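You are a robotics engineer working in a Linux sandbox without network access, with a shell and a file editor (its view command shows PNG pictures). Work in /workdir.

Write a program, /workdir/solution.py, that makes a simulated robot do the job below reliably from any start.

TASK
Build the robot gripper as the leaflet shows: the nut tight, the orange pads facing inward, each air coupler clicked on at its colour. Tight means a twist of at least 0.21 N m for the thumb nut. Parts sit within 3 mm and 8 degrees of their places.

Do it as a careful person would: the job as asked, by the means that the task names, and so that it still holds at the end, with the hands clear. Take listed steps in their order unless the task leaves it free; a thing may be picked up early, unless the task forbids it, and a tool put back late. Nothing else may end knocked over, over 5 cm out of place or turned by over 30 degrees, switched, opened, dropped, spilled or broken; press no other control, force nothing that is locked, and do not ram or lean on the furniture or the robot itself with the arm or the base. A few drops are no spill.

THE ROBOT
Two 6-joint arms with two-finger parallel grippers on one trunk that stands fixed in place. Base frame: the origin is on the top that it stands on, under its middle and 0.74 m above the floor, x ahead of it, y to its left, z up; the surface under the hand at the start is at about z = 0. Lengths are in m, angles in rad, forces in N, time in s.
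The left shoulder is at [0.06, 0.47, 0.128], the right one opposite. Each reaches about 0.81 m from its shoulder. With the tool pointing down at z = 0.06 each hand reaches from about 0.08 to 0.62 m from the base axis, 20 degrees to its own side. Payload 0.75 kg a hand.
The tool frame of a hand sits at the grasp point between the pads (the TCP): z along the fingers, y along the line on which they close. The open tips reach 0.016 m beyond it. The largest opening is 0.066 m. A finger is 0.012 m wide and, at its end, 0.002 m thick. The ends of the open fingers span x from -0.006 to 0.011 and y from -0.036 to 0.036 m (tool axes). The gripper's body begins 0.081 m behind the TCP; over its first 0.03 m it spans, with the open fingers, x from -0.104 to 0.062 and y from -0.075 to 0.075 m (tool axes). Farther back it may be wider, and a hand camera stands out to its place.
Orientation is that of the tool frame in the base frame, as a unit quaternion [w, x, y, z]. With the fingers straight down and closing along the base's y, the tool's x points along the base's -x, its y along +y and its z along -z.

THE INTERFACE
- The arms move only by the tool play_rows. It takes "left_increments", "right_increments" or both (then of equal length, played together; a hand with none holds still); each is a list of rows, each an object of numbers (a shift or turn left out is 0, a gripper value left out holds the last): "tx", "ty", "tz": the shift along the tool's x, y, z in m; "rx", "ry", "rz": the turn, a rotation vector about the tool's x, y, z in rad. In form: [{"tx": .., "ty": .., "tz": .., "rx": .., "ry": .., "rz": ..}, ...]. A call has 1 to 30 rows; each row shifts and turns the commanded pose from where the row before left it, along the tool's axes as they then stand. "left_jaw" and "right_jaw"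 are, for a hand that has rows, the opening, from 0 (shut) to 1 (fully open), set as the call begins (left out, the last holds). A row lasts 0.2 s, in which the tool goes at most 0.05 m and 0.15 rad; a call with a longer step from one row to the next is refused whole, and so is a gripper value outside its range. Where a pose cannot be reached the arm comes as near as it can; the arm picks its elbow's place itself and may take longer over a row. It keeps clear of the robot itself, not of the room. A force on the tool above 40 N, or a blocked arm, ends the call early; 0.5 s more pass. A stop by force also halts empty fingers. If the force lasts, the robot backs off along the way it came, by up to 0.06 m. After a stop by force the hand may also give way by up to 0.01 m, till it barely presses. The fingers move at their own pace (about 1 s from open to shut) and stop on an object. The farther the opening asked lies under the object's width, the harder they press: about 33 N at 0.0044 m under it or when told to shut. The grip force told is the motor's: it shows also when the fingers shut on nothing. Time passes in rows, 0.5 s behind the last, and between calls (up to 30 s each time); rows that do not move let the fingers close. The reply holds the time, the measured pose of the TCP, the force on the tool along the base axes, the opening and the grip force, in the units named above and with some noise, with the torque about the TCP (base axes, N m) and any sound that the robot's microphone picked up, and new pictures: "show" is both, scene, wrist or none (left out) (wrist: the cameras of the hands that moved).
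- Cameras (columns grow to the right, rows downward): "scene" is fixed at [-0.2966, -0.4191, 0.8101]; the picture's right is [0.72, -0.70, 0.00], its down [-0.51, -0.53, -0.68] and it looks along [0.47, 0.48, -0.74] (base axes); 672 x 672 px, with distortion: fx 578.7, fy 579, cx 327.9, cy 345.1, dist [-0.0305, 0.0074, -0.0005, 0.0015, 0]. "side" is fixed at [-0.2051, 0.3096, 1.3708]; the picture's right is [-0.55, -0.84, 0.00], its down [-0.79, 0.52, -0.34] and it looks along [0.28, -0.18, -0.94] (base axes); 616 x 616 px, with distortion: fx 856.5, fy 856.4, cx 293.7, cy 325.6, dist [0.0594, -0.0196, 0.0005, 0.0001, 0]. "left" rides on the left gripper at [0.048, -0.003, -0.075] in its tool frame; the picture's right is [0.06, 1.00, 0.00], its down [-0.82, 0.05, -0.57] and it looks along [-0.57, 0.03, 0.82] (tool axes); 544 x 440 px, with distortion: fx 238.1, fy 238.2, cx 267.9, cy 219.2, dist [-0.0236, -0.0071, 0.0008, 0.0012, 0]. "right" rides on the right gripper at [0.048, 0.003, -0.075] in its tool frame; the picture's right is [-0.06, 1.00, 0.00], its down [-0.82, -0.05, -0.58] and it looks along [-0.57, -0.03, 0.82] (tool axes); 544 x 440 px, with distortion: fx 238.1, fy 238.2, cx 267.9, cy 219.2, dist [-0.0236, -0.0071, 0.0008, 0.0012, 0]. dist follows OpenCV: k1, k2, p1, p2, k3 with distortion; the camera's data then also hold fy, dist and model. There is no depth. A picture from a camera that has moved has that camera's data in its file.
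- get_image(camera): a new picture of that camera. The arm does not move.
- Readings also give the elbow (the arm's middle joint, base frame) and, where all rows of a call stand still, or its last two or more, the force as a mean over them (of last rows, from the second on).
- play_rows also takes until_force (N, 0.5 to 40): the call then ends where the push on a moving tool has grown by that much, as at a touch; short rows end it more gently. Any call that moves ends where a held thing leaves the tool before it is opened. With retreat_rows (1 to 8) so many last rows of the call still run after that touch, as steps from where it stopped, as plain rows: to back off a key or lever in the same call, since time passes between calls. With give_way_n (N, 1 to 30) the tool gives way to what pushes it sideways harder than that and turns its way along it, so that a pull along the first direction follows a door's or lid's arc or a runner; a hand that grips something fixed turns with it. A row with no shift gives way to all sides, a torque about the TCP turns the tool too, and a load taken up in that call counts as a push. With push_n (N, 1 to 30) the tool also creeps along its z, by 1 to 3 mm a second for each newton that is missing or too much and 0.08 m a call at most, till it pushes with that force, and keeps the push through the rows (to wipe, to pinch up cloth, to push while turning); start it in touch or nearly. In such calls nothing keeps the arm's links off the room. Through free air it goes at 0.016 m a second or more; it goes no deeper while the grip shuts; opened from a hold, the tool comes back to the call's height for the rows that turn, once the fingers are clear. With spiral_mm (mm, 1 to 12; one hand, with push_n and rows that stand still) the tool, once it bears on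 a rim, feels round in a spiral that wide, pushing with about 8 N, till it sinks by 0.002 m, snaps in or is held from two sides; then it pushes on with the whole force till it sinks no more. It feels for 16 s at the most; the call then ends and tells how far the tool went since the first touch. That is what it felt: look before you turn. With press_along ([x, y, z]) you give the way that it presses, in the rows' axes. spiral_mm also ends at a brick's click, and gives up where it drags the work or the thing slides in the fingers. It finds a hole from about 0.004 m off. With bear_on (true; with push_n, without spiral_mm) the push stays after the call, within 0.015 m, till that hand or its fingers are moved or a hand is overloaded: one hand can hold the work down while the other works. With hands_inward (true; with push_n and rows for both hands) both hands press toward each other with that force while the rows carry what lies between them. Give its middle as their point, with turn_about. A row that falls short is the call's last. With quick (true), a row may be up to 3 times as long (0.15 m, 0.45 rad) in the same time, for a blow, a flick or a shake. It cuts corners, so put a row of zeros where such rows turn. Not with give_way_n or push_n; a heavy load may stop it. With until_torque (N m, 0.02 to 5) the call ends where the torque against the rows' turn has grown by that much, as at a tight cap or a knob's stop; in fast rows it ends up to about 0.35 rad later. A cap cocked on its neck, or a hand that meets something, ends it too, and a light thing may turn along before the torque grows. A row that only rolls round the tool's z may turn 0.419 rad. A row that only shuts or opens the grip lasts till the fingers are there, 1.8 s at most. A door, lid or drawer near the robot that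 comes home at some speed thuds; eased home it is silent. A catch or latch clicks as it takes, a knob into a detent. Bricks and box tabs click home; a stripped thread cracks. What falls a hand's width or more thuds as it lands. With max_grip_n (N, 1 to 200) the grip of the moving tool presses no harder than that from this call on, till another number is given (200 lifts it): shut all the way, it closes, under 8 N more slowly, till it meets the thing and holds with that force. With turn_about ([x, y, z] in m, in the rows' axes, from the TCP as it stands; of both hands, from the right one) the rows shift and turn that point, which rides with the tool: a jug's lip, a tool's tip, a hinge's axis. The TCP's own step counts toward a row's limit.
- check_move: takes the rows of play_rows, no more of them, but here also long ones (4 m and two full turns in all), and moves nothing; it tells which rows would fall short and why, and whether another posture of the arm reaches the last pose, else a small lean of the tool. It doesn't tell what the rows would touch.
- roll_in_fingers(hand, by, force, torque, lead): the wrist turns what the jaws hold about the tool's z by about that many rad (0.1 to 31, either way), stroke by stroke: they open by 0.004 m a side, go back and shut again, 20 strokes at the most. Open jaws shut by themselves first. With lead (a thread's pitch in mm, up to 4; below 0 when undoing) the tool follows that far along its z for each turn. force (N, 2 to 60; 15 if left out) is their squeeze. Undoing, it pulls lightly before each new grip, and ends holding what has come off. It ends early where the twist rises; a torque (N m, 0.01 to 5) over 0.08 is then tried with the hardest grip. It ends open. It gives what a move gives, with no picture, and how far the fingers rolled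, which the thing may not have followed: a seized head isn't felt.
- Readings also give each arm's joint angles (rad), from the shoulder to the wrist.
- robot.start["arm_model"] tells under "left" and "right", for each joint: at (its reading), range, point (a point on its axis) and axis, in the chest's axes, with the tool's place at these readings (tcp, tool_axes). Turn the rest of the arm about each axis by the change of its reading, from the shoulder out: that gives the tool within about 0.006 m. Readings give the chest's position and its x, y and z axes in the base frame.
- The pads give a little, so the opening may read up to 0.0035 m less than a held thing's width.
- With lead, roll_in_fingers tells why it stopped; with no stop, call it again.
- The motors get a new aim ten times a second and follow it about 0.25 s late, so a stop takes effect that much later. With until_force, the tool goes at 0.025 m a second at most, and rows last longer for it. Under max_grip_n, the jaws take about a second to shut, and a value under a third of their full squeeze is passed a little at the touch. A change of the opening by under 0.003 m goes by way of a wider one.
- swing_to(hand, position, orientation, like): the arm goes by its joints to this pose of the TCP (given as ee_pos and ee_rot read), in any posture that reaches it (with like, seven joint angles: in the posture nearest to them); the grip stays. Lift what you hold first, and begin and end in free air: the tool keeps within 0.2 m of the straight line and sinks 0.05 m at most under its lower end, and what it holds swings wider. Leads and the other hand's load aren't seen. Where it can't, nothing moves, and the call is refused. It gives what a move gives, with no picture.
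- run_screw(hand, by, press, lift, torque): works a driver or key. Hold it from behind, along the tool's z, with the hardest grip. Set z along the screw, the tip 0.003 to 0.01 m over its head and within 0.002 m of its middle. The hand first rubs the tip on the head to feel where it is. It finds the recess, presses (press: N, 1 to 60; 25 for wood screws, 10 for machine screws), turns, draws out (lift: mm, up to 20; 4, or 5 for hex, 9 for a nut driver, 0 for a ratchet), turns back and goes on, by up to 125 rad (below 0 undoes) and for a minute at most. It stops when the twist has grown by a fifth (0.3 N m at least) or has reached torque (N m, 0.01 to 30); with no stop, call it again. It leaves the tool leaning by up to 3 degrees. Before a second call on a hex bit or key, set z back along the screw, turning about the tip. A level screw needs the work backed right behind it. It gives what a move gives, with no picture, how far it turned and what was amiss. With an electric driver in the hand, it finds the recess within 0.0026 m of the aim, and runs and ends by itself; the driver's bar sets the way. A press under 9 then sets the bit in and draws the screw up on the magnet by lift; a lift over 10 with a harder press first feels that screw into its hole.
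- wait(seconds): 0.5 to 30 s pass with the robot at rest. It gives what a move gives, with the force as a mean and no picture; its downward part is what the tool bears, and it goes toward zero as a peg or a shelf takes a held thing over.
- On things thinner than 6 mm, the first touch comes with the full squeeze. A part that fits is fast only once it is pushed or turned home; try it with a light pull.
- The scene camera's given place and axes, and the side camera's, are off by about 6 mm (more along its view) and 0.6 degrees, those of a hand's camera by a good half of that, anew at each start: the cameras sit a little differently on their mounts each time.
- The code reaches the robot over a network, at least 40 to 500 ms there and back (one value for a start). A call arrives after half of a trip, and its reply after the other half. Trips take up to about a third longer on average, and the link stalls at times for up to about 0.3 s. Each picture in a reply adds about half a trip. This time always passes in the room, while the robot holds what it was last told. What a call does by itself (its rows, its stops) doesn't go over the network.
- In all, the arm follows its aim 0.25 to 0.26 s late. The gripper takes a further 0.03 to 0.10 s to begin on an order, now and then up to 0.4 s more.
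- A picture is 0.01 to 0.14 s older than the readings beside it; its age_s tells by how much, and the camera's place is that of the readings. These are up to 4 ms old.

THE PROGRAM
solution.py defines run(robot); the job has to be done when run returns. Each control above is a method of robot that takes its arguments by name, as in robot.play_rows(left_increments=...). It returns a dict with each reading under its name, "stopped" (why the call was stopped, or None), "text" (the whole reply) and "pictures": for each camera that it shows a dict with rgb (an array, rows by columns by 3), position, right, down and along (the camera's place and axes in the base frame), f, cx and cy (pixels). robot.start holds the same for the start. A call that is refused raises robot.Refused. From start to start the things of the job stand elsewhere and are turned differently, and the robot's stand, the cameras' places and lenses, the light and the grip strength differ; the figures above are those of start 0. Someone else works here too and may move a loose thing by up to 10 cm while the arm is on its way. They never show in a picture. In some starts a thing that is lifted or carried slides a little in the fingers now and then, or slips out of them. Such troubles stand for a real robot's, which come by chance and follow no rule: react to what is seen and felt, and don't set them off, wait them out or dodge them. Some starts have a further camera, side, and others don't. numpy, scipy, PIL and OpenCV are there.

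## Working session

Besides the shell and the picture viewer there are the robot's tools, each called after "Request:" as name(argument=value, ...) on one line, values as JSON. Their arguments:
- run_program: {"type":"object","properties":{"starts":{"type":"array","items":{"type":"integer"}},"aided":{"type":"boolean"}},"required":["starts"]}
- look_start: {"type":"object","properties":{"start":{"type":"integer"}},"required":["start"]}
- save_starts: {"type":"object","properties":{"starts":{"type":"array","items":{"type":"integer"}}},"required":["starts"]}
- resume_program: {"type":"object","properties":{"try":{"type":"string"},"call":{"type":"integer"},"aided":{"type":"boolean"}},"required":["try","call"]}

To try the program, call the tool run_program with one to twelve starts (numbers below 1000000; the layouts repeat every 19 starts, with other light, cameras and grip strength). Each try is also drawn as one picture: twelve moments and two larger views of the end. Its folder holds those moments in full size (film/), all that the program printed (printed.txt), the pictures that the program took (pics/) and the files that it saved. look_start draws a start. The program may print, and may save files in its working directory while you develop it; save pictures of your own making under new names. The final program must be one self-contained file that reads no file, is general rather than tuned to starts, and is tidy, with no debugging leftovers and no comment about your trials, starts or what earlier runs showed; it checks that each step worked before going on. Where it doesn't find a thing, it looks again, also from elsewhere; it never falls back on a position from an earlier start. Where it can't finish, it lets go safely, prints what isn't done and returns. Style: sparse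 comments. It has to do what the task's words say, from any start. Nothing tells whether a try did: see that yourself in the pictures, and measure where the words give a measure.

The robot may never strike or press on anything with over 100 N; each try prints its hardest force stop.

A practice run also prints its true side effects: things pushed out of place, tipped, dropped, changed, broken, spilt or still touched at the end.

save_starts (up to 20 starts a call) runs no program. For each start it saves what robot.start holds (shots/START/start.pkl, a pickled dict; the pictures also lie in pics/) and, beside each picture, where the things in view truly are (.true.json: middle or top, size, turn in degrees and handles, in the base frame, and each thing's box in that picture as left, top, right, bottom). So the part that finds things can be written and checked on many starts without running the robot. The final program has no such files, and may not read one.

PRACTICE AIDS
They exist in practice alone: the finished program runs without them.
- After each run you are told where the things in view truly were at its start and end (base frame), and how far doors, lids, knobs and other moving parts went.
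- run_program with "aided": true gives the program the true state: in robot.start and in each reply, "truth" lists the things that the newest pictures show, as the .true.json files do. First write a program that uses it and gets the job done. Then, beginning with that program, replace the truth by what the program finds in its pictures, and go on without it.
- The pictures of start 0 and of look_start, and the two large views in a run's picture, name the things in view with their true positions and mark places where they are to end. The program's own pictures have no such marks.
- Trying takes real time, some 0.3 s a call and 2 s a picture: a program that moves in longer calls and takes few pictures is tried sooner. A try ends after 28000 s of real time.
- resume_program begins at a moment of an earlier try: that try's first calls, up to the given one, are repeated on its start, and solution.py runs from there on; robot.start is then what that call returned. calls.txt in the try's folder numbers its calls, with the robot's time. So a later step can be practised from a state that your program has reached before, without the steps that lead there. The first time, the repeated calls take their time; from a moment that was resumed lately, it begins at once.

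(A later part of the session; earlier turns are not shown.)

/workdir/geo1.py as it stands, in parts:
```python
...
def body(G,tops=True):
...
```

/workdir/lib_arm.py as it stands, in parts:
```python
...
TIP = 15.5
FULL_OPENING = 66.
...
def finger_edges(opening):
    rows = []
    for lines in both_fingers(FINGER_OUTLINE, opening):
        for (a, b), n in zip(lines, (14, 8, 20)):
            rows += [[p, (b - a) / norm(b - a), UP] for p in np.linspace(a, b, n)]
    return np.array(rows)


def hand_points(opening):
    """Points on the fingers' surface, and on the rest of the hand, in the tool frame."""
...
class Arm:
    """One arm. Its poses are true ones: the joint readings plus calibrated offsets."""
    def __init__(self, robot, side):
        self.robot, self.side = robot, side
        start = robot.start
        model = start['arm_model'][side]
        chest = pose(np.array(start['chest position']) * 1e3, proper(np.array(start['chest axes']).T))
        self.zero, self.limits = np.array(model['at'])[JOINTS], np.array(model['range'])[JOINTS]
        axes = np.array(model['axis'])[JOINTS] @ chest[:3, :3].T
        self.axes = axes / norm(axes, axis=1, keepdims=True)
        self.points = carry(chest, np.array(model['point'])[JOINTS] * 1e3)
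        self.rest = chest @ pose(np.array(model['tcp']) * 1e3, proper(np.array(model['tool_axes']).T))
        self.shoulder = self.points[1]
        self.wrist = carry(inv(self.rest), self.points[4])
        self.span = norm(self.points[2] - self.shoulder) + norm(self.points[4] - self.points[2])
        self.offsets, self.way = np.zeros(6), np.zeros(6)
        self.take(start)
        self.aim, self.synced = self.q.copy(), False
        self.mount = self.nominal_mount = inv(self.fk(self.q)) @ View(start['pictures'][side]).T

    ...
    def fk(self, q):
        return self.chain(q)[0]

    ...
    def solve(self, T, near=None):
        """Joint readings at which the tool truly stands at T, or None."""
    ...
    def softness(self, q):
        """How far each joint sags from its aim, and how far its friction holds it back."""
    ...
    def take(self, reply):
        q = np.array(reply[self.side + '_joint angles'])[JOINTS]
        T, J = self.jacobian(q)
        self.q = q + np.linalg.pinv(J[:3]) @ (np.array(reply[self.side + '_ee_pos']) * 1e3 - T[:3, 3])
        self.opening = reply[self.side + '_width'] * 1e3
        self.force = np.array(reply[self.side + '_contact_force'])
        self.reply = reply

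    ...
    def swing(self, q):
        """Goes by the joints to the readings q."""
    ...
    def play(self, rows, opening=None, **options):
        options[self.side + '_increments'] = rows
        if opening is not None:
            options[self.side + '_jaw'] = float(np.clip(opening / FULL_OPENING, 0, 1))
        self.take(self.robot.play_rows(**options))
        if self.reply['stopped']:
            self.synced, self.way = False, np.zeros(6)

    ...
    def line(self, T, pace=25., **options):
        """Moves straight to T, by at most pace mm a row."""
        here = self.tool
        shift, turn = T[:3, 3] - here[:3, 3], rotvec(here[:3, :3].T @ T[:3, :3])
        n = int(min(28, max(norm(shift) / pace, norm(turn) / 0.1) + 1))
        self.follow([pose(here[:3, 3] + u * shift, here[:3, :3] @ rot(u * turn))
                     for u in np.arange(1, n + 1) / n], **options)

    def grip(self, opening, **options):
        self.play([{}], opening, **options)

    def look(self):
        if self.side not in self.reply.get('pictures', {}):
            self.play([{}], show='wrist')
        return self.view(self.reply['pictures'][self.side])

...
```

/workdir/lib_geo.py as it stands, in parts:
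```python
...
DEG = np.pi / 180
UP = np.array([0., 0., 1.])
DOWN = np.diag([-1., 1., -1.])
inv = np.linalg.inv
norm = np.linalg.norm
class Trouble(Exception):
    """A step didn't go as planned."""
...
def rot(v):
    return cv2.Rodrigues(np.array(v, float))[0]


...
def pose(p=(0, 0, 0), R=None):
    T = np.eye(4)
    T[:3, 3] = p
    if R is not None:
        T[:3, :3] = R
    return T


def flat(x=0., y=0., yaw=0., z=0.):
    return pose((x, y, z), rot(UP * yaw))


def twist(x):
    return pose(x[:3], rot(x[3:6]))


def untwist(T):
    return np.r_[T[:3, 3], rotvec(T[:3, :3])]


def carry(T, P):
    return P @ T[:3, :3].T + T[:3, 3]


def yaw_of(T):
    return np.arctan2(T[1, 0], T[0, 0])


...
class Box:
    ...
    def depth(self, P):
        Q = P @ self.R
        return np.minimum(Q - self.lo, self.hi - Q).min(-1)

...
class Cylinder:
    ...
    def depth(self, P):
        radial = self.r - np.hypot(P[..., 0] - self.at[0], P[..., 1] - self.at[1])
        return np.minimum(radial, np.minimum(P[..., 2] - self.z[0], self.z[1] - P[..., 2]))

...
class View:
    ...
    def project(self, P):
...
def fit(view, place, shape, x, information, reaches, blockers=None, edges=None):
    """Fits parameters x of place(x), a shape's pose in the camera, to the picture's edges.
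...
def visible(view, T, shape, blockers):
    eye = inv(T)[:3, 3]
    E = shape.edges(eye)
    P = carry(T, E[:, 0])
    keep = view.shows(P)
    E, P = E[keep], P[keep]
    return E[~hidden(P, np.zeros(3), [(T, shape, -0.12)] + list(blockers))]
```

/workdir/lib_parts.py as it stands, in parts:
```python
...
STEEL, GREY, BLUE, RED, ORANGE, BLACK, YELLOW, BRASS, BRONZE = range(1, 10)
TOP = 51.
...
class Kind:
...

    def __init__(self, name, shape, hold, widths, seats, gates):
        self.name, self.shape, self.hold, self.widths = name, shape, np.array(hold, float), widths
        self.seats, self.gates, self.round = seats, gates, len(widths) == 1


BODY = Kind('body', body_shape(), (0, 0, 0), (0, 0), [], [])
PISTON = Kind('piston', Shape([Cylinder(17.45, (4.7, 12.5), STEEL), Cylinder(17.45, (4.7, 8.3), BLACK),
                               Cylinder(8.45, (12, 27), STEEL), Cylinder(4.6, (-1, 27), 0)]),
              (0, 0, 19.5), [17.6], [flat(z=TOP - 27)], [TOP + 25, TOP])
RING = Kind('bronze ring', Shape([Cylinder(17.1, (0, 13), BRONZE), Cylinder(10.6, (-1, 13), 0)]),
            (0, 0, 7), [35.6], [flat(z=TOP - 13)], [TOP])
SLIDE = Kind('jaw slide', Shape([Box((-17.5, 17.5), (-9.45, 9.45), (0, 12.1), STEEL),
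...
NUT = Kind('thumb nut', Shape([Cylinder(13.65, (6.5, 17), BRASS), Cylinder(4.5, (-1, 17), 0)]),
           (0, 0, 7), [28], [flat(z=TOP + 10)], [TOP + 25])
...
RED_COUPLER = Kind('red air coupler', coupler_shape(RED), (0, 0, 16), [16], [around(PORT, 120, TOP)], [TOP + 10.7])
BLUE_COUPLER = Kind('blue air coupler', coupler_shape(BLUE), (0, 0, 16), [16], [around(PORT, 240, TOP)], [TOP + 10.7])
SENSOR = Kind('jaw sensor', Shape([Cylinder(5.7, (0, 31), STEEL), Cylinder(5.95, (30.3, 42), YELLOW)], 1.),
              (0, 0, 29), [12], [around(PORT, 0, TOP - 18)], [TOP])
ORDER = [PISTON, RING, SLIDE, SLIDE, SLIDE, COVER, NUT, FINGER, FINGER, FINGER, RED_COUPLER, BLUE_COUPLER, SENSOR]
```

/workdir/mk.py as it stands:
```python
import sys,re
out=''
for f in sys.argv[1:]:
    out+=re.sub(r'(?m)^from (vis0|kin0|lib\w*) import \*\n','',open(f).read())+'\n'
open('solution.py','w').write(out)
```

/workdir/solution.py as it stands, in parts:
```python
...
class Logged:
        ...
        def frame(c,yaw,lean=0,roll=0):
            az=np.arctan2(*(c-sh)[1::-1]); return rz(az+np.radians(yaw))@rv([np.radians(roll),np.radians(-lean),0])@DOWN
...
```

View /workdir/v/a.png

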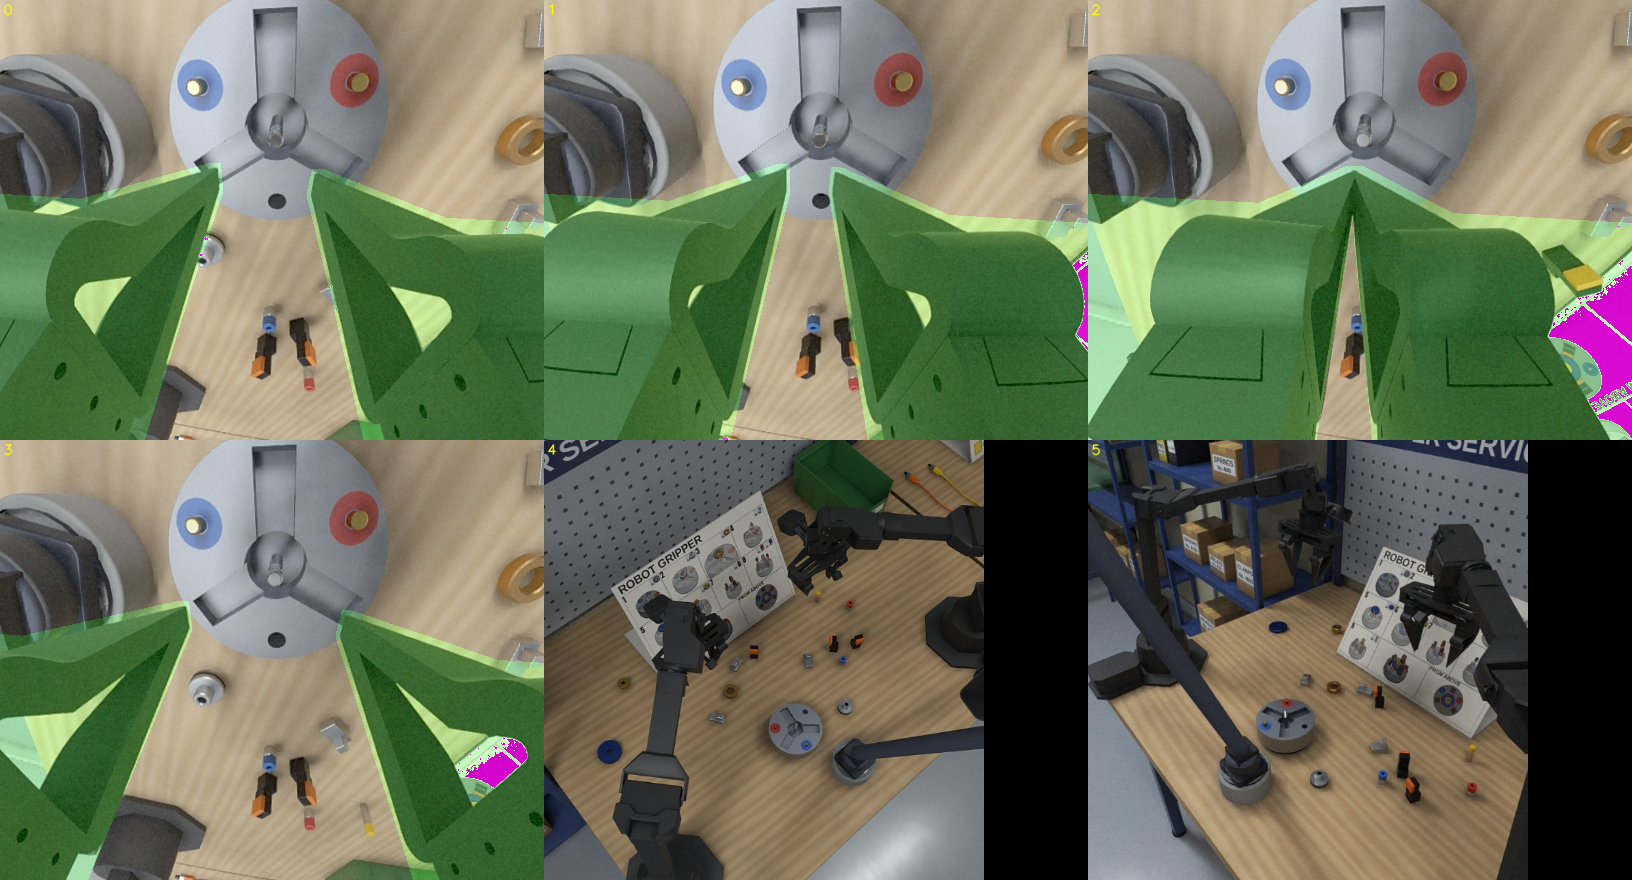

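```bash
cd /workdir && cat > lib_cal.py <<'E'
from lib_arm import *
from lib_parts import *
from scipy.optimize import least_squares
COARSE = (20, 14, 9, 6, 4, 2.5, 2)
MEDIUM = (9, 6, 4, 2.5, 2)
FINE = (4, 2.5, 2)


def prior(*sigmas):
    return np.diag(1 / np.array(sigmas, float) ** 2)


def about(point, x):
    return pose(point) @ twist(x) @ pose(-np.array(point, float))


class Sighting:
    """A shape's pose in a hand's camera, with its uncertainty."""

    def __init__(self, arm, T, information):
        self.arm, self.q, self.T = arm, arm.q, T
        floor = np.diag([.35 ** 2] * 3 + [.003 ** 2] * 3)
        self.whiten = np.linalg.cholesky(inv(inv(information + 1e-6 * np.eye(6)) + floor)).T

    def miss(self, T):
        return self.whiten @ untwist(inv(self.T) @ T)


def sight_fingers(arm, view):
    T = inv(arm.mount) @ pose(UP * TIP)
    edges = finger_edges(arm.opening)
    edges[:, 0, 2] -= TIP
    x, seen, share = fit(view, lambda v: T @ twist(v), None, np.zeros(6), prior(5, 5, 5, .01, .01, .01),
                         (14, 10) + MEDIUM, edges=edges)
    return [Sighting(arm, T @ twist(x), seen)] if share > 0.6 else []


def sight_body(arm, view, body):
    T = inv(view.T) @ body @ pose(UP * TOP)
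    x, seen, share = fit(view, lambda v: T @ twist(v) @ pose(UP * -TOP), BODY.shape, np.zeros(6),
                         prior(15, 15, 15, .06, .06, .1), COARSE)
    note('sight', arm.side, share, x[:3], x[3:] / DEG)
    return [Sighting(arm, T @ twist(x), seen)] if share > 0.6 else []


def calibrate(arms, body, of_body, of_fingers):
    """Sets the arms' joint offsets and camera mounts from the sightings; returns the body's pose."""
    scale = np.r_[([.03] * 6 + [4] * 3 + [.008] * 3) * len(arms), 20, 20, .2]

    def adopt(z):
        v = z * scale
        for i, arm in enumerate(arms):
            arm.offsets, arm.mount = v[12 * i:12 * i + 6], arm.nominal_mount @ twist(v[12 * i + 6:12 * i + 12])
        return body @ flat(*v[-3:])

    def misses(z):
        top = adopt(z) @ pose(UP * TOP)
        return np.concatenate([z] + [s.miss(inv(s.arm.fk(s.q + s.arm.offsets) @ s.arm.mount) @ top) for s in of_body]
                              + [0.5 * s.miss(inv(s.arm.mount) @ pose(UP * TIP)) for s in of_fingers])

    z = least_squares(misses, np.zeros(len(scale)), loss='soft_l1', f_scale=2, max_nfev=12, ftol=1e-3).x
    note('calibrate', len(of_body), np.sqrt(np.mean(misses(z)[len(z):] ** 2)), z[:6] * .03 / DEG, z[12:18] * .03 / DEG)
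    return adopt(z)
E
cat > lib_plan.py <<'E'
from lib_cal import *


class Part:
    def __init__(self, kind, T):
        self.kind, self.T, self.seat = kind, T, None


class Scene:
    """Where things stand: the body, the parts, and whatever else is in the way."""

    def __init__(self, arms):
        self.body, self.parts, self.clutter = None, [], []
        self.trunk = [(np.eye(4), Cylinder(52, (0, 100), GREY)), (pose(R=rot([0, -.25, 0])), Cylinder(35, (0, 800), GREY))]
        self.trunk += [(flat(*arm.shoulder[:2]), Cylinder(55, (0, 170), GREY)) for arm in arms]

    def place_of(self, part):
        return part.T if part.seat is None else self.body @ part.seat

    def solids(self, but=None):
        return [(self.body, BODY.shape)] + [(self.place_of(p), p.kind.shape) for p in self.parts if p is not but]

    def obstacles(self, near, but=None):
        return [(inv(T), shape) for T, shape in self.solids(but) if norm(T[:2, 3] - near[:2]) < shape.radius + 135]

    def gaps(self, T, opening, but=None, load=None):
        """The clearance of the fingers with their load, and that of the rest of the hand."""
        fingers, housing = hand_points(opening)
        if load is not None:
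            fingers = np.r_[fingers, load]
        P = carry(T, np.r_[fingers, housing])
        gap = P[:, 2].copy()
        for into, solid in self.obstacles(T[:3, 3], but) + [(inv(S), solid) for S, solid in self.trunk + self.clutter]:
            gap = np.minimum(gap, -solid.depth(carry(into, P)))
        return gap[:len(fingers)].min(), gap[len(fingers):].min()


def raised(T, height):
    return pose(UP * height) @ T


def hold_of(kind, quarter, lean):
    """The part's pose in the tool frame when it is held."""
    pad = np.array([0 if kind is NUT else 2., 0, TIP])
    R = rot(UP * quarter * np.pi / 2) @ DOWN @ rot([0, lean, 0])
    return pose(pad) @ inv(pose(kind.hold + UP * 5 * abs(np.sin(lean)), R))


def strain(arm, scene, T, openings, rise, part):
    """How awkward it is to come down on the tool pose T; infinite if it can't be done."""
    stretch = max(arm.stretch(T), arm.stretch(raised(T, rise)))
    q = arm.solve(T) if stretch < 0.99 else None
    if q is None or arm.room(q) < 0.1:
        return np.inf
    tips = min(scene.gaps(T, w, part)[0] for w in openings)
    housing = min(scene.gaps(raised(T, h), openings[0], part)[1] for h in (0, rise))
    if tips < -1 or housing < 4:
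        return np.inf
    return (max(0, stretch - .93) * 25 + max(0, .35 - arm.room(q)) * 6
            + max(0, 3 - tips) * .8 + max(0, 8 - tips) * .1 + max(0, 25 - housing) * .1)


class Plan:
    def __init__(self, cost, arm, hold, width, yaw, seat):
        self.cost, self.arm, self.hold, self.width, self.yaw, self.seat = cost, arm, hold, width, yaw, seat
        self.opening = min(FULL_OPENING, width + 14)


def turns(kind, T):
    if not kind.round:
        return [T]
    return [T @ flat(yaw=a) for a in np.arange(18) * np.pi / 9]


def plan_move(arms, scene, part, seats):
    """The least awkward way to take the part and bring it to one of the seats (base frame), or None."""
    kind, best = part.kind, None
    rise = kind.gates[0] + 16 - kind.seats[0][2, 3]
    for lean in np.array([0] if kind is NUT else [0, 12, -12, 24, -24]) * DEG:
        if best and best.cost < abs(lean) * 8:
            break
        for arm in arms:
            for quarter in range(1 if kind.round else 4):
                hold, width = hold_of(kind, quarter, lean), kind.widths[quarter % len(kind.widths)]
                wide = min(FULL_OPENING, width + 14)
                picks = [(strain(arm, scene, raised(T @ inv(hold), 0), [wide + 4], 45, part), yaw_of(T))
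                         for T in turns(kind, part.T)]
                cost, yaw = min(picks)
                if cost == np.inf:
                    continue
                for seat in [T for S in seats for T in turns(kind, S)]:
                    tool = seat @ inv(hold)
                    inward = scene.body[:2, 3] - seat[:2, 3]
                    blind = 1 - tool[:2, 0] @ inward / norm(inward) if norm(inward) > 20 else 0
                    total = cost + abs(lean) * 8 + .5 * blind ** 2 + (quarter % 2) * .5
                    if best is None or total < best.cost:
                        total += strain(arm, scene, tool, [width + 4], rise, part)
                        if total < (best.cost if best else np.inf):
                            best = Plan(total, arm, hold, width, yaw, seat)
    return best


def drawn_in(arm, T, height):
    """The pose over T at that height, nearer to the shoulder where the arm is too short."""
    T = raised(T, max(0, height - T[2, 3]))
    inward = (arm.shoulder - T[:3, 3]) * [1, 1, 0]
    while arm.stretch(T) > 0.985:
        T = pose(inward / norm(inward) * 5) @ T
    return T


def route(arm, scene, goal, opening, part=None, load=None):
    """Joint waypoints to the tool pose goal that keep the hand and its load clear."""
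    def clearance(q):
        tips, housing = scene.gaps(arm.fk(q + arm.offsets), opening, part, load)
        return min(tips, housing)

    def slack(stops):
        worst = np.inf
        for a, b in zip([arm.q] + stops, stops):
            for u in np.linspace(0, 1, 3 + int(np.abs(b - a).max() / .08))[1:-1]:
                q = a + u * (b - a)
                p = arm.fk(q + arm.offsets)[:3, 3]
                wanted = min([22] + [gap - 2 + .15 * norm(p - at) for gap, at in ends])
                worst = min(worst, clearance(q) - wanted)
        return worst

    end, here = arm.solve(goal), arm.tool
    if end is None:
        raise Trouble('out of reach')
    ends = [(clearance(arm.q), here[:3, 3]), (clearance(end), goal[:3, 3])]
    options = [[end]]
    for height in (120, 150, 185, 230):
        up, over = arm.solve(drawn_in(arm, here, height), arm.q), arm.solve(drawn_in(arm, goal, height), end)
        if up is not None and over is not None:
            options += [[up, end], [over, end], [up, over, end]]
            ready = arm.solve(ready_pose(arm))
            for rolls in ([up[5]], [over[5]], [up[5], over[5]]) if height > 150 else []:
                options.append([up] + [np.r_[ready[:5], roll] for roll in rolls] + [over, end])
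    best = (-np.inf, None)
    for stops in sorted(options, key=len):
        room = slack(stops)
        if room >= 0:
            return stops
        best = max(best, (room, stops), key=lambda option: option[0])
    note('route slack', best[0])
    if best[0] < -14:
        raise Trouble('no clear way')
    return best[1]


def ready_pose(arm):
    return pose((230, np.sign(arm.shoulder[1]) * 290, 230), DOWN)


def parked_pose(arm):
    return pose((270, np.sign(arm.shoulder[1]) * 500, 270), DOWN)
E
cat > lib_job.py <<'E'
from lib_plan import *


class Job:
    def __init__(self, robot):
        self.robot = robot
        self.arms = [Arm(robot, side) for side in ('left', 'right')]
        self.scene = Scene(self.arms)
        self.active = None

    def travel(self, arm, goal, part=None, load=None, opening=None):
        if self.active not in (None, arm):
            self.park(self.active)
        self.active = arm
        for q in route(arm, self.scene, goal, opening or arm.opening, part, load):
            if np.abs(q - arm.q).max() > 0.01 or not arm.synced:
                try:
                    arm.swing(q)
                except self.robot.Refused as refusal:
                    note('refused', str(refusal)[:200])
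                    raise Trouble('the move was refused')
                if arm.reply['stopped']:
                    raise Trouble('the arm was stopped')

    def park(self, arm):
        self.travel(arm, parked_pose(arm))
        self.active = None

    def body_views(self, arm):
        """Tool poses, far apart by the joints, from which the camera sees the body."""
        centre, options = self.scene.body[:3, 3] + UP * TOP, []
        out = centre - arm.shoulder
        facing = flat(yaw=np.arctan2(out[1], out[0]))[:3, :3]
        for lean in (-10, 5, 20, 35):
            for side in (-15, 0, 15):
                for roll in (-130, -65, 0, 65, 130):
                    R = facing @ rot([side * DEG, -lean * DEG, 0]) @ rot(UP * roll * DEG) @ DOWN
                    T = pose(centre - R @ [10, 0, 95], R)
                    q = arm.solve(T) if arm.stretch(T) < 0.97 else None
                    if q is not None and arm.room(q) > 0.2 and min(self.scene.gaps(T, FULL_OPENING)) > 35:
                        options.append((np.r_[q[:3] * 2, R[:, 2] * 3, q[5] * .5], T))
        if not options:
            return []
        middle = np.mean([key for key, _ in options], 0)
        chosen = [min(options, key=lambda o: norm(o[0] - middle))]
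        while len(chosen) < min(6, len(options)):
            chosen.append(max(options, key=lambda o: min(norm(o[0] - key) for key, _ in chosen)))
        return [raised(chosen[0][1], 30)] + [T for _, T in sorted(chosen[1:], key=lambda o: o[0][-1])]

    def calibrate(self):
        of_body, of_fingers, rough = [], [], self.scene.body
        for arm in self.arms:
            for i, T in enumerate(self.body_views(arm)):
                try:
                    self.travel(arm, drawn_in(arm, T, 0))
                except Trouble:
                    continue
                view = arm.look()
                of_fingers += sight_fingers(arm, view) if i < 3 else []
                found = sight_body(arm, view, self.scene.body)
                for shift in ([12, 0], [-12, 0], [0, 12], [0, -12], [24, 0], [-24, 0], [0, 24], [0, -24]):
                    found = found or sight_body(arm, view, self.scene.body @ flat(*shift))
                of_body += found
                self.scene.body = calibrate(self.arms, rough, of_body, of_fingers)

    def refit(self, view, T, shape, pivot, sigmas, reaches, blockers=()):
        """Fits a pose near T, about the pivot in its own frame. Returns it with the share of edges met."""
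        into = inv(view.T)
        others = [(into @ S, other, 0.7) for S, other in blockers if norm(S[:2, 3] - T[:2, 3]) < 130]
        x, _, share = fit(view, lambda v: into @ T @ about(pivot, v), shape, np.zeros(6), prior(*sigmas), reaches,
                          lambda v: others)
        return T @ about(pivot, x), share

    def refit_held(self, arm, view, part, hold, sigmas, reaches):
        into, pad = inv(arm.mount), (2, 0, TIP - 4)
        x, _, share = fit(view, lambda v: into @ about(pad, v) @ hold, part.kind.shape, np.zeros(6), prior(*sigmas),
                          reaches)
        note('  held', share, x[:3], x[3:] / DEG)
        show(view, into @ about(pad, x) @ hold, part.kind.shape)
        return about(pad, x) @ hold, share

    def pick(self, part, plan):
        arm, kind = plan.arm, part.kind
        part.T = flat(*part.T[:2, 3], plan.yaw)
        arm.grip(plan.opening)
        self.travel(arm, raised(part.T @ inv(plan.hold), kind.shape.height - kind.hold[2] + 28))
        others = [s for s in self.scene.solids(part)]
        view = arm.look()
        T, share = self.refit(view, part.T, kind.shape, kind.hold, (6, 6, 1, .004, .004, .003 if kind.round else .1), (16, 12) + MEDIUM, others)
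        note('  seen', share, untwist(inv(part.T) @ T))
        show(view, inv(view.T) @ T, kind.shape)
        part.T = flat(*T[:2, 3], yaw_of(T), T[2, 3])
        goal = part.T @ inv(plan.hold)
        arm.line(raised(goal, kind.shape.height - kind.hold[2] + 5), 12)
        note('  above', untwist(inv(goal) @ arm.tool)[:3])
        arm.line(goal, 6)
        note('  down', untwist(inv(goal) @ arm.tool)[:3], arm.force)
        for _ in range(2):
            if norm(arm.tool[:3, 3] - goal[:3, 3]) > 1.0:
                arm.line(goal)
                note('  down', untwist(inv(goal) @ arm.tool)[:3], arm.force)
        hold = inv(arm.tool) @ part.T
        hold[1, 3] -= carry(hold, kind.hold)[1]
        arm.grip(0)
        note('  grip', arm.opening, untwist(inv(goal) @ arm.tool)[:3], arm.force)
        arm.line(raised(arm.tool, 25), 10, show='wrist')
        hold, share = self.refit_held(arm, arm.look(), part, hold, (1.5, .5, 1.5, .02, .04, .02), MEDIUM)
        return hold

    def observe(self, arm, part, hold, first=False):
        view = arm.look()
        hold, share = self.refit_held(arm, view, part, hold, (1.5, .5, 1.5, .02, .04, .02), MEDIUM if first else FINE)
        blockers = self.scene.solids(part)[1:] + [(arm.tool @ hold, part.kind.shape)]
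        T, met = self.refit(view, self.scene.body, BODY.shape, UP * TOP, (2, 2, 1, .004, .004, .02), MEDIUM if first else FINE, blockers)
        note('  body', met, untwist(inv(self.scene.body @ pose(UP * TOP)) @ T @ pose(UP * TOP)), truth_of(arm.reply, part, T))
        show(view, inv(view.T) @ T, BODY.shape, [(inv(view.T) @ S, s, .7) for S, s in blockers])
        self.scene.body = T
        return hold

    def insert(self, part, plan, hold):
        arm, kind, scene = plan.arm, part.kind, self.scene
        seat = inv(scene.body) @ plan.seat

        def goal(height):
            return scene.body @ raised(seat, height - seat[2, 3]) @ inv(hold)

        def error():
            return untwist(inv(seat) @ inv(scene.body) @ arm.tool @ hold) * [1, 1, 1, 1 / DEG, 1 / DEG, 1 / DEG]

        load = carry(hold, kind.shape.corners[::12, 0])
        self.travel(arm, goal(kind.gates[0] + 16), part, load)
        hold = self.observe(arm, part, hold, True)
        note(' hover', error())
        for height in (9, 5.5, 2.5):
            arm.line(goal(kind.gates[0] + height), 4, show='wrist')
            note(' moved', error())
            hold = self.observe(arm, part, hold)
            note(' hover', error(), arm.force)
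        floor = seat[2, 3] + (4 if kind is RING else 0) + (3 if kind is RING else 0)
        stages = [kind.gates[0] - 5] + [g + d for g in kind.gates[1:] for d in (3, -5)] + [floor - 2]
        if kind is NUT:
            stages = [kind.gates[0] - 5]
        for height in stages:
            arm.line(goal(height), 2.5)
            e = error()
            note(' push', height - seat[2, 3], e, arm.force, arm.reply['text'][-150:] if 'sound' in arm.reply['text'] or 'click' in arm.reply['text'] else '')
            if e[2] - (height - seat[2, 3]) > 3 and height > floor:
                arm.play([{}] * 3, push_n=12, spiral_mm=3)
                note(' spiral', error(), arm.force, arm.reply['text'])
                resync(arm)
        if kind in (RED_COUPLER, BLUE_COUPLER, SENSOR, PISTON):
            for _ in range(3):
                arm.line(raised(arm.tool, -4), 2)
                note(' more', error(), arm.force, arm.reply['text'][-200:])
        if kind is NUT:
            for _ in range(3):
                arm.take(self.robot.roll_in_fingers(hand=arm.side, by=20, force=20, torque=0.3, lead=1.25))
                note(' roll', error(), arm.force, arm.opening, arm.reply['text'])
                arm.look()
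                note('  truth', truth_of(arm.reply, part, scene.body))
                if 'twist' in arm.reply['text'] or 'tight' in arm.reply['text']:
                    break
            arm.synced = False
        else:
            hold = self.observe(arm, part, hold)
            note(' in', error())
            arm.line(raised(arm.tool, 0.5))
            arm.grip(plan.width + 5)
            note(' open', error(), arm.opening)
        part.seat = seat
        if arm.synced:
            arm.line(raised(arm.tool, 20), 5)
        else:
            arm.swing(arm.solve(raised(arm.tool, 20), arm.q))
        arm.line(drawn_in(arm, arm.tool, max(arm.tool[2, 3] + 15, 125)), 15, show='wrist')
        show(arm.look(), inv(arm.look().T) @ scene.body @ seat, kind.shape)
        note(' done', truth_of(arm.reply, part, scene.body))

    def work(self):
        scene = self.scene
        aided_survey(self)
        for arm in self.arms:
            self.park(arm)
        self.calibrate()
        for kind in ORDER:
            taken = [p.seat[:2, 3] for p in scene.parts if p.kind is kind and p.seat is not None]
            seats = [scene.body @ S for S in kind.seats if all(norm(S[:2, 3] - t) > 10 for t in taken)]
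            part = [p for p in scene.parts if p.kind is kind and p.seat is None][0]
            plan = plan_move(self.arms, scene, part, seats)
            note('PART', kind.name, plan and (plan.arm.side, plan.cost, plan.hold[:3, 2].round(2)), plan and plan.arm.reply['time_s'])
            hold = self.pick(part, plan)
            self.insert(part, plan, hold)
        self.park(self.active)


def resync(arm):
    arm.aim = arm.q - arm.softness(arm.q)[0]
    arm.way = np.zeros(6)
E
cat > lib_dev.py <<'E'
from lib_job import *
import pickle as _pk, time as _tm, traceback as _tb
np.set_printoptions(suppress=True, linewidth=200, precision=2)
_NOTES, _SHOWN, _LOG = [], [], []
def note(*a):
    _NOTES.append('%d ' % (len(_LOG) - 1) + ' '.join('%.2f' % v if isinstance(v, float) else str(v) for v in a).replace('\n', ' | '))
def show(view, T, shape, blockers=()):
    _SHOWN.append((len(_LOG) - 1, view.project(carry(T, visible(view, T, shape, blockers)[:, 0])).astype(np.float32)))
class Logged:
    def __init__(s, robot): s._r = robot; s.start = robot.start; s.Refused = robot.Refused; _LOG.append(('start', {}, s._slim(robot.start))); s.t0 = _tm.time()
    def _slim(s, r):
        r = dict(r); r['pictures'] = {k: dict(p, rgb=cv2.imencode('.png', p['rgb'])[1]) for k, p in r.get('pictures', {}).items()}; return r
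    def save(s):
        _pk.dump(_LOG, open('log.pkl', 'wb')); _pk.dump(_SHOWN, open('shown.pkl', 'wb')); open('notes.txt', 'w').write('\n'.join(_NOTES) + '\n'); print('real s', round(_tm.time() - s.t0))
    def __getattr__(s, name):
        f = getattr(s._r, name)
        def g(**k):
            try: r = f(**k)
            except s.Refused as e:
                _LOG.append((name, k, {'refused': str(e)})); raise
            _LOG.append((name, k, s._slim(r))); return r
        return g
def true_pose(t):
    return flat(t['centre'][0] * 1e3, t['centre'][1] * 1e3, (t['yaw'] - (90 if 'body' in t['name'] else 0)) * DEG)
def truth_of(reply, part, body):
    things = reply.get('truth') or []
    B = [true_pose(t) for t in things if 'body' in t['name']]
    C = [t for t in things if t['name'] == part.kind.name]
    if not B or not C: return ''
    out = []
    for t in C:
        p = carry(inv(B[0]), np.array(t['centre']) * 1e3)
        if norm(p[:2]) < 70: out.append('T(r %.1f a %.0f foot %.0f yaw %.0f tilt %s)' % (norm(p[:2]), np.arctan2(p[1], p[0]) / DEG % 360, t['foot_top_z'][0] * 1e3, (t['yaw'] - yaw_of(B[0]) / DEG) % 360, t['tilt']))
    return ' '.join(out) + ' B%s' % np.r_[B[0][:2, 3], yaw_of(B[0]) / DEG].round()
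def aided_survey(job):
    scene, kinds = job.scene, {k.name: k for k in ORDER}
    for t in job.robot.start['truth']:
        T = true_pose(t)
        if 'body' in t['name']: scene.body = T
        elif t['name'] in kinds: scene.parts.append(Part(kinds[t['name']], T))
        elif 'leaflet' in t['name']: scene.clutter.append((T @ flat(yaw=np.pi / 2) @ pose((-105, 0, 0), rot([0, .537, 0])), Box((0, 200), (-212, 212), (0, 310), GREY)))
        elif 'size' in t and t['centre'][2] > 0 and t['size'][2] > .03: scene.clutter.append((T, Box(np.array([-500, 500]) * t['size'][0], np.array([-500, 500]) * t['size'][1], (0, t['size'][2] * 1e3), GREY)))
def run(robot):
    robot = Logged(robot)
    try:
        Job(robot).work()
    except Exception:
        note(_tb.format_exc()); print(_tb.format_exc()[-600:])
    robot.save()
E
cat > t2.py <<'E'
import sys,pickle,time
exec(open('solution.py').read())
for i in map(int,sys.argv[1:]):
    S=pickle.load(open(f'shots/{i}/start.pkl','rb'))
    import json
    th={}
    for c in ('scene','side'):
        for t in json.load(open(f'shots/{i}/pics/000_{c}.true.json'))['things']: th[(t['name'],tuple(t.get('centre',())))]=t
    S['truth']=list(th.values())
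    class R: start=S
    job=Job(R); aided_survey(job); scene=job.scene; out=[]; t0=time.process_time()
    nv=[len(job.body_views(a)) for a in job.arms]
    for kind in ORDER:
        taken = [p.seat[:2, 3] for p in scene.parts if p.kind is kind and p.seat is not None]
        seats = [scene.body @ S for S in kind.seats if all(norm(S[:2, 3] - t) > 10 for t in taken)]
        ps=[p for p in scene.parts if p.kind is kind and p.seat is None]
        if not ps: out.append('missing'); continue
        part=ps[0]; plan = plan_move(job.arms, scene, part, seats)
        out.append('%s%.1f%s'%(plan.arm.side[0],plan.cost,'' if abs(plan.hold[2,2])>.999 else '/%d'%round(np.arccos(abs(plan.hold[2,2]))/DEG)) if plan else 'NONE(%s %d,%d)'%(kind.name,*part.T[:2,3]))
        part.seat=inv(scene.body)@(plan.seat if plan else seats[0])
    print(i,scene.body[:2,3],nv,' '.join(out),'%.0fs'%(time.process_time()-t0))
E
python3 mk.py lib_geo.py lib_parts.py lib_arm.py lib_cal.py lib_plan.py lib_job.py lib_dev.py && (python3 t2.py 0 1 2 3 4 5 6 7 8 9 > o1.txt & python3 t2.py 10 11 12 13 14 15 16 17 18 > o2.txt; wait; cat o1.txt o2.txt)
```

```text
0 [146.  -3.] [6, 6] l3.5 NONE(bronze ring 292,404) r0.5 l0.5 r1.5 l1.1 r0.2 l0.0 r1.0 r0.0 r1.5 r1.5 r2.0 3s
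1 [294.   3.] [6, 6] l3.5 NONE(bronze ring 176,60) l1.5 l0.7 l1.0 l1.1 l0.2 r1.0 r0.9 r1.0 r1.4 r3.6/12 r2.0 4s
2 [140.  52.] [6, 6] r3.7 NONE(bronze ring 324,96) r1.5 l3.1 l2.1 l1.1 l1.6 r0.0 r1.2 l2.1 r2.9 r1.4 r2.0 4s
3 [174. -47.] [6, 6] l3.5 NONE(bronze ring 145,95) l0.9 l1.4 r0.7 l1.1 r0.2 r0.0 r0.0 l1.1 r1.4 r1.4 r2.1 4s
4 [160.  63.] [6, 6] l3.5 NONE(bronze ring 71,-129) l1.5 l1.5 l0.5 l1.1 l0.2 r1.0 r1.5 r2.2/12 r1.4 r4.2/12 r2.0 5s
5 [203.  58.] [6, 6] r4.1 NONE(bronze ring 425,366) l0.5 l0.5 l1.3 l2.7/12 l0.2 r0.0 r0.8 l2.6/12 r3.4/12 r1.5 l2.9 6s
6 [311.  30.] [6, 6] l3.5 NONE(bronze ring 132,65) l0.5 l1.6 r0.6 l1.1 l0.2 r0.5 r0.9 r2.8/12 r3.7/12 r1.5 r4.3/12 5s
7 [246. -42.] [6, 6] l4.1 NONE(bronze ring 282,198) r5.8/12 l3.4/12 l2.1 l1.5 l0.7 r0.4 r1.0 r0.0 r2.1 r1.4 r2.6 5s
8 [176. -90.] [6, 6] r5.2/12 NONE(bronze ring 202,215) l0.7 l3.5/12 l4.7/12 l2.6 NONE(thumb nut 186,146) r1.7 r0.1 l1.4 r1.5 r1.4 r2.0 4s
9 [292.  75.] [6, 6] l3.5 NONE(bronze ring 314,379) l0.5 l0.5 l0.5 l1.1 l0.2 l0.2 r1.2 l2.5/12 r2.1 l1.4 NONE(jaw sensor 125,-281) 4s
10 [359.  -3.] [6, 6] r4.4 NONE(bronze ring 272,274) l0.5 r1.6 l0.9 l2.1 l1.3 r0.8 r0.6 l0.9 r3.7/12 r1.5 r3.9/12 4s
11 [183. -26.] [6, 6] r3.5 NONE(bronze ring 354,448) l0.5 r1.3 l1.5 l1.1 l0.5 r0.0 r0.0 l1.0 r1.4 r1.4 r2.0 3s
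12 [355. -67.] [6, 6] r6.2/12 NONE(bronze ring 577,257) r0.5 l5.6/12 l7.7/24 l4.3/24 NONE(thumb nut 312,148) r0.0 r0.0 r0.5 r1.4 r1.4 r2.3 2s
13 [181. -66.] [6, 6] l4.2 NONE(bronze ring 190,178) r1.6 l0.5 l1.0 r1.1 l0.9 r0.0 r0.0 l0.9 r1.4 r1.5 r2.0 2s
14 [368. -91.] [6, 6] r5.2/12 NONE(bronze ring 239,10) l5.0/12 NONE(jaw slide 575,183) NONE(jaw slide 512,205) r4.3/24 NONE(thumb nut 309,345) r0.0 r0.3 r1.0 r1.4 r1.4 r2.2 4s
15 [ 239. -101.] [6, 6] l6.4/12 NONE(bronze ring 433,227) r1.1 l2.2 l6.0/24 l4.0/12 NONE(thumb nut 355,236) r0.0 r0.2 r1.7 r1.4 r1.4 r3.7/12 4s
16 [205. -25.] [6, 6] r3.7 NONE(bronze ring 338,0) l0.5 l1.6 l3.0 l1.1 l0.2 r0.0 r0.0 l0.8 r1.4 r1.4 r2.0 4s
17 [222. -34.] [6, 6] r3.5 NONE(bronze ring 353,-128) l1.9 l2.1 l1.6 l1.1 l0.2 r2.4 r0.0 r0.0 r1.5 r1.4 r2.0 4s
18 [234. -21.] [6, 6] l3.5 NONE(bronze ring 217,250) l0.5 r0.7 NONE(jaw slide 548,297) l1.1 l0.2 l0.1 l0.1 r0.0 r1.4 r1.5 r2.0 4s
```

```bash
cd /workdir && python3 - <<'E'
s=open('lib_parts.py').read()
s=s.replace("self.seats, self.gates, self.round = seats, gates, len(widths) == 1","self.seats, self.gates, self.round = seats, gates, len(widths) == 1\n        self.short = short")
s=s.replace("seats, gates):","seats, gates, short=0.):").replace("[flat(z=TOP - 13)], [TOP])","[flat(z=TOP - 13)], [TOP], short=7.)")
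open('lib_parts.py','w').write(s)
s=open('lib_plan.py').read()
s=s.replace("tool = seat @ inv(hold)","tool = raised(seat, kind.short) @ inv(hold)").replace("rise = kind.gates[0] + 16 - kind.seats[0][2, 3]","rise = kind.gates[0] + 16 - kind.seats[0][2, 3] - kind.short")
open('lib_plan.py','w').write(s)
s=open('lib_job.py').read()
s=s.replace("seat[2, 3] + (4 if kind is RING else 0) + (3 if kind is RING else 0)","seat[2, 3] + kind.short")
open('lib_job.py','w').write(s)
E
cat > b.sh <<'E'
python3 mk.py lib_geo.py lib_parts.py lib_arm.py lib_cal.py lib_plan.py lib_job.py lib_dev.py
E
sh b.sh; python3 t2.py 3 17 11
```

```text
3 [174. -47.] [6, 6] l3.5 l2.4 l0.9 l1.4 r0.7 l1.1 r0.2 r0.0 r0.0 l1.1 r1.4 r1.4 r2.1 4s
17 [222. -34.] [6, 6] r3.5 r2.9 l1.9 l2.1 l1.6 l1.1 l0.2 r2.4 r0.0 r0.0 r1.5 r1.4 r2.0 4s
11 [183. -26.] [6, 6] r3.5 l2.4 l0.5 r1.3 l1.5 l1.1 l0.5 r0.0 r0.0 l1.0 r1.4 r1.4 r2.0 3s
```

Request:
run_program(starts=[3,11], aided=true)

```text
start 3: the program ran to its end; ended at 755 s after 340 calls; force stops 0; side effects: none; picture: runs/009_start3/film.png
truly, at the start (base frame, m): gripper body middle [0.174, -0.047, 0.038], turned 3.0 degrees; piston middle [0.106, 0.321, 0.014], turned 11.0 degrees; bronze ring middle [0.145, 0.095, 0.007], turned -135.0 degrees; jaw slide middle [0.305, 0.256, 0.013], turned -22.0 degrees; gripper finger middle [0.359, -0.171, 0.026], turned 75.0 degrees; jaw slide middle [0.413, 0.178, 0.013], turned -69.0 degrees; gripper finger middle [0.348, -0.251, 0.026], turned 107.0 degrees; jaw slide middle [0.37, -0.027, 0.013], turned 23.0 degrees; gripper finger middle [0.435, 0.075, 0.026], turned 44.0 degrees; round cover middle [0.273, 0.08, 0.005], turned 141.0 degrees; jaw sensor middle [0.427, -0.193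, 0.021], turned -17.0 degrees; thumb nut middle [0.322, -0.091, 0.009], turned -144.0 degrees; blue air coupler middle [0.258, -0.147, 0.014], turned 131.0 degrees; red air coupler middle [0.37, -0.292, 0.014], turned 113.0 degrees; gripper leaflet middle [0.609, 0.027, 0.133], turned -99.0 degrees; parts bin middle [0.635, -0.47, 0.063], turned -90.0 degrees
truly, at the end (base frame, m): gripper body middle [0.18, -0.046, 0.038], turned -1.0 degrees; piston middle [0.18, -0.046, 0.036], turned -177.0 degrees; bronze ring middle [0.18, -0.046, 0.043], turned -96.0 degrees; jaw slide middle [0.148, -0.063, 0.051], turned -152.0 degrees; gripper finger middle [0.181, -0.005, 0.076], turned 89.0 degrees; jaw slide middle [0.18, -0.01, 0.051], turned 89.0 degrees; gripper finger middle [0.215, -0.067, 0.064], turned -31.0 degrees; jaw slide middle [0.451, -0.015, 0.013], turned 22.0 degrees; gripper finger middle [0.143, -0.065, 0.076], turned -152.0 degrees; round cover middle [0.18, -0.045, 0.055], turned 152.0 degrees; jaw sensor middle [0.178, -0.093, 0.051], turned 118.0 degrees; thumb nut middle [0.18, -0.046, 0.068], turned 112.0 degrees; blue air coupler middle [0.139, -0.021, 0.064], turned -8.0 degrees; red air coupler middle [0.221, -0.023, 0.064], turned -83.0 degrees; parts bin middle [0.635, -0.47, 0.063], turned -90.0 degrees; carton of clamps middle [0.59, 0.73, 0.055], turned -90.0 degrees
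real s 1135

start 11: the program ran to its end; ended at 743 s after 336 calls; force stops 1, the hardest at 41 N; side effects: none; picture: runs/009_start11/film.png
truly, at the start (base frame, m): gripper body middle [0.183, -0.026, 0.038], turned 140.0 degrees; piston middle [0.336, -0.09, 0.014], turned -148.0 degrees; bronze ring middle [0.354, 0.448, 0.007], turned 50.0 degrees; jaw slide middle [0.255, 0.172, 0.013], turned -57.0 degrees; gripper finger middle [0.393, -0.296, 0.026], turned -43.0 degrees; jaw slide middle [0.404, -0.014, 0.013], turned -168.0 degrees; gripper finger middle [0.334, -0.238, 0.026], turned -41.0 degrees; jaw slide middle [0.129, 0.291, 0.013], turned 114.0 degrees; gripper finger middle [0.325, 0.104, 0.026], turned 91.0 degrees; round cover middle [0.264, 0.347, 0.005], turned -157.0 degrees; jaw sensor middle [0.247, -0.358, 0.021], turned 10.0 degrees; thumb nut middle [0.276, 0.105, 0.009], turned -155.0 degrees; blue air coupler middle [0.096, -0.153, 0.014], turned 171.0 degrees; red air coupler middle [0.222, -0.25, 0.014], turned -35.0 degrees; gripper leaflet middle [0.569, 0.041, 0.133], turned -97.0 degrees
truly, at the end (base frame, m): gripper body middle [0.166, -0.025, 0.038], turned 140.0 degrees; piston middle [0.166, -0.025, 0.036], turned 72.0 degrees; bronze ring middle [0.36, 0.354, 0.007], turned 64.0 degrees; jaw slide middle [0.228, -0.07, 0.009], turned 58.0 degrees; gripper finger middle [0.131, -0.025, 0.06], turned 168.0 degrees; jaw slide middle [0.152, 0.002, 0.054], turned 109.0 degrees; gripper finger middle [0.256, -0.024, 0.01], turned 145.0 degrees; jaw slide middle [0.083, -0.114, 0.01], turned 14.0 degrees; gripper finger middle [0.175, 0.013, 0.076], turned 109.0 degrees; round cover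 middle [0.197, -0.042, 0.055], turned -45.0 degrees; jaw sensor middle [0.226, 0.043, 0.006], turned 138.0 degrees; thumb nut middle [0.164, -0.056, 0.064], turned -60.0 degrees; blue air coupler middle [0.208, -0.148, 0.008], turned -42.0 degrees; red air coupler middle [0.145, -0.007, 0.084], turned -26.0 degrees; parts bin middle [0.585, -0.47, 0.063], turned -90.0 degrees; carton of clamps middle [0.54, 0.73, 0.055], turned -90.0 degrees
real s 1237
```

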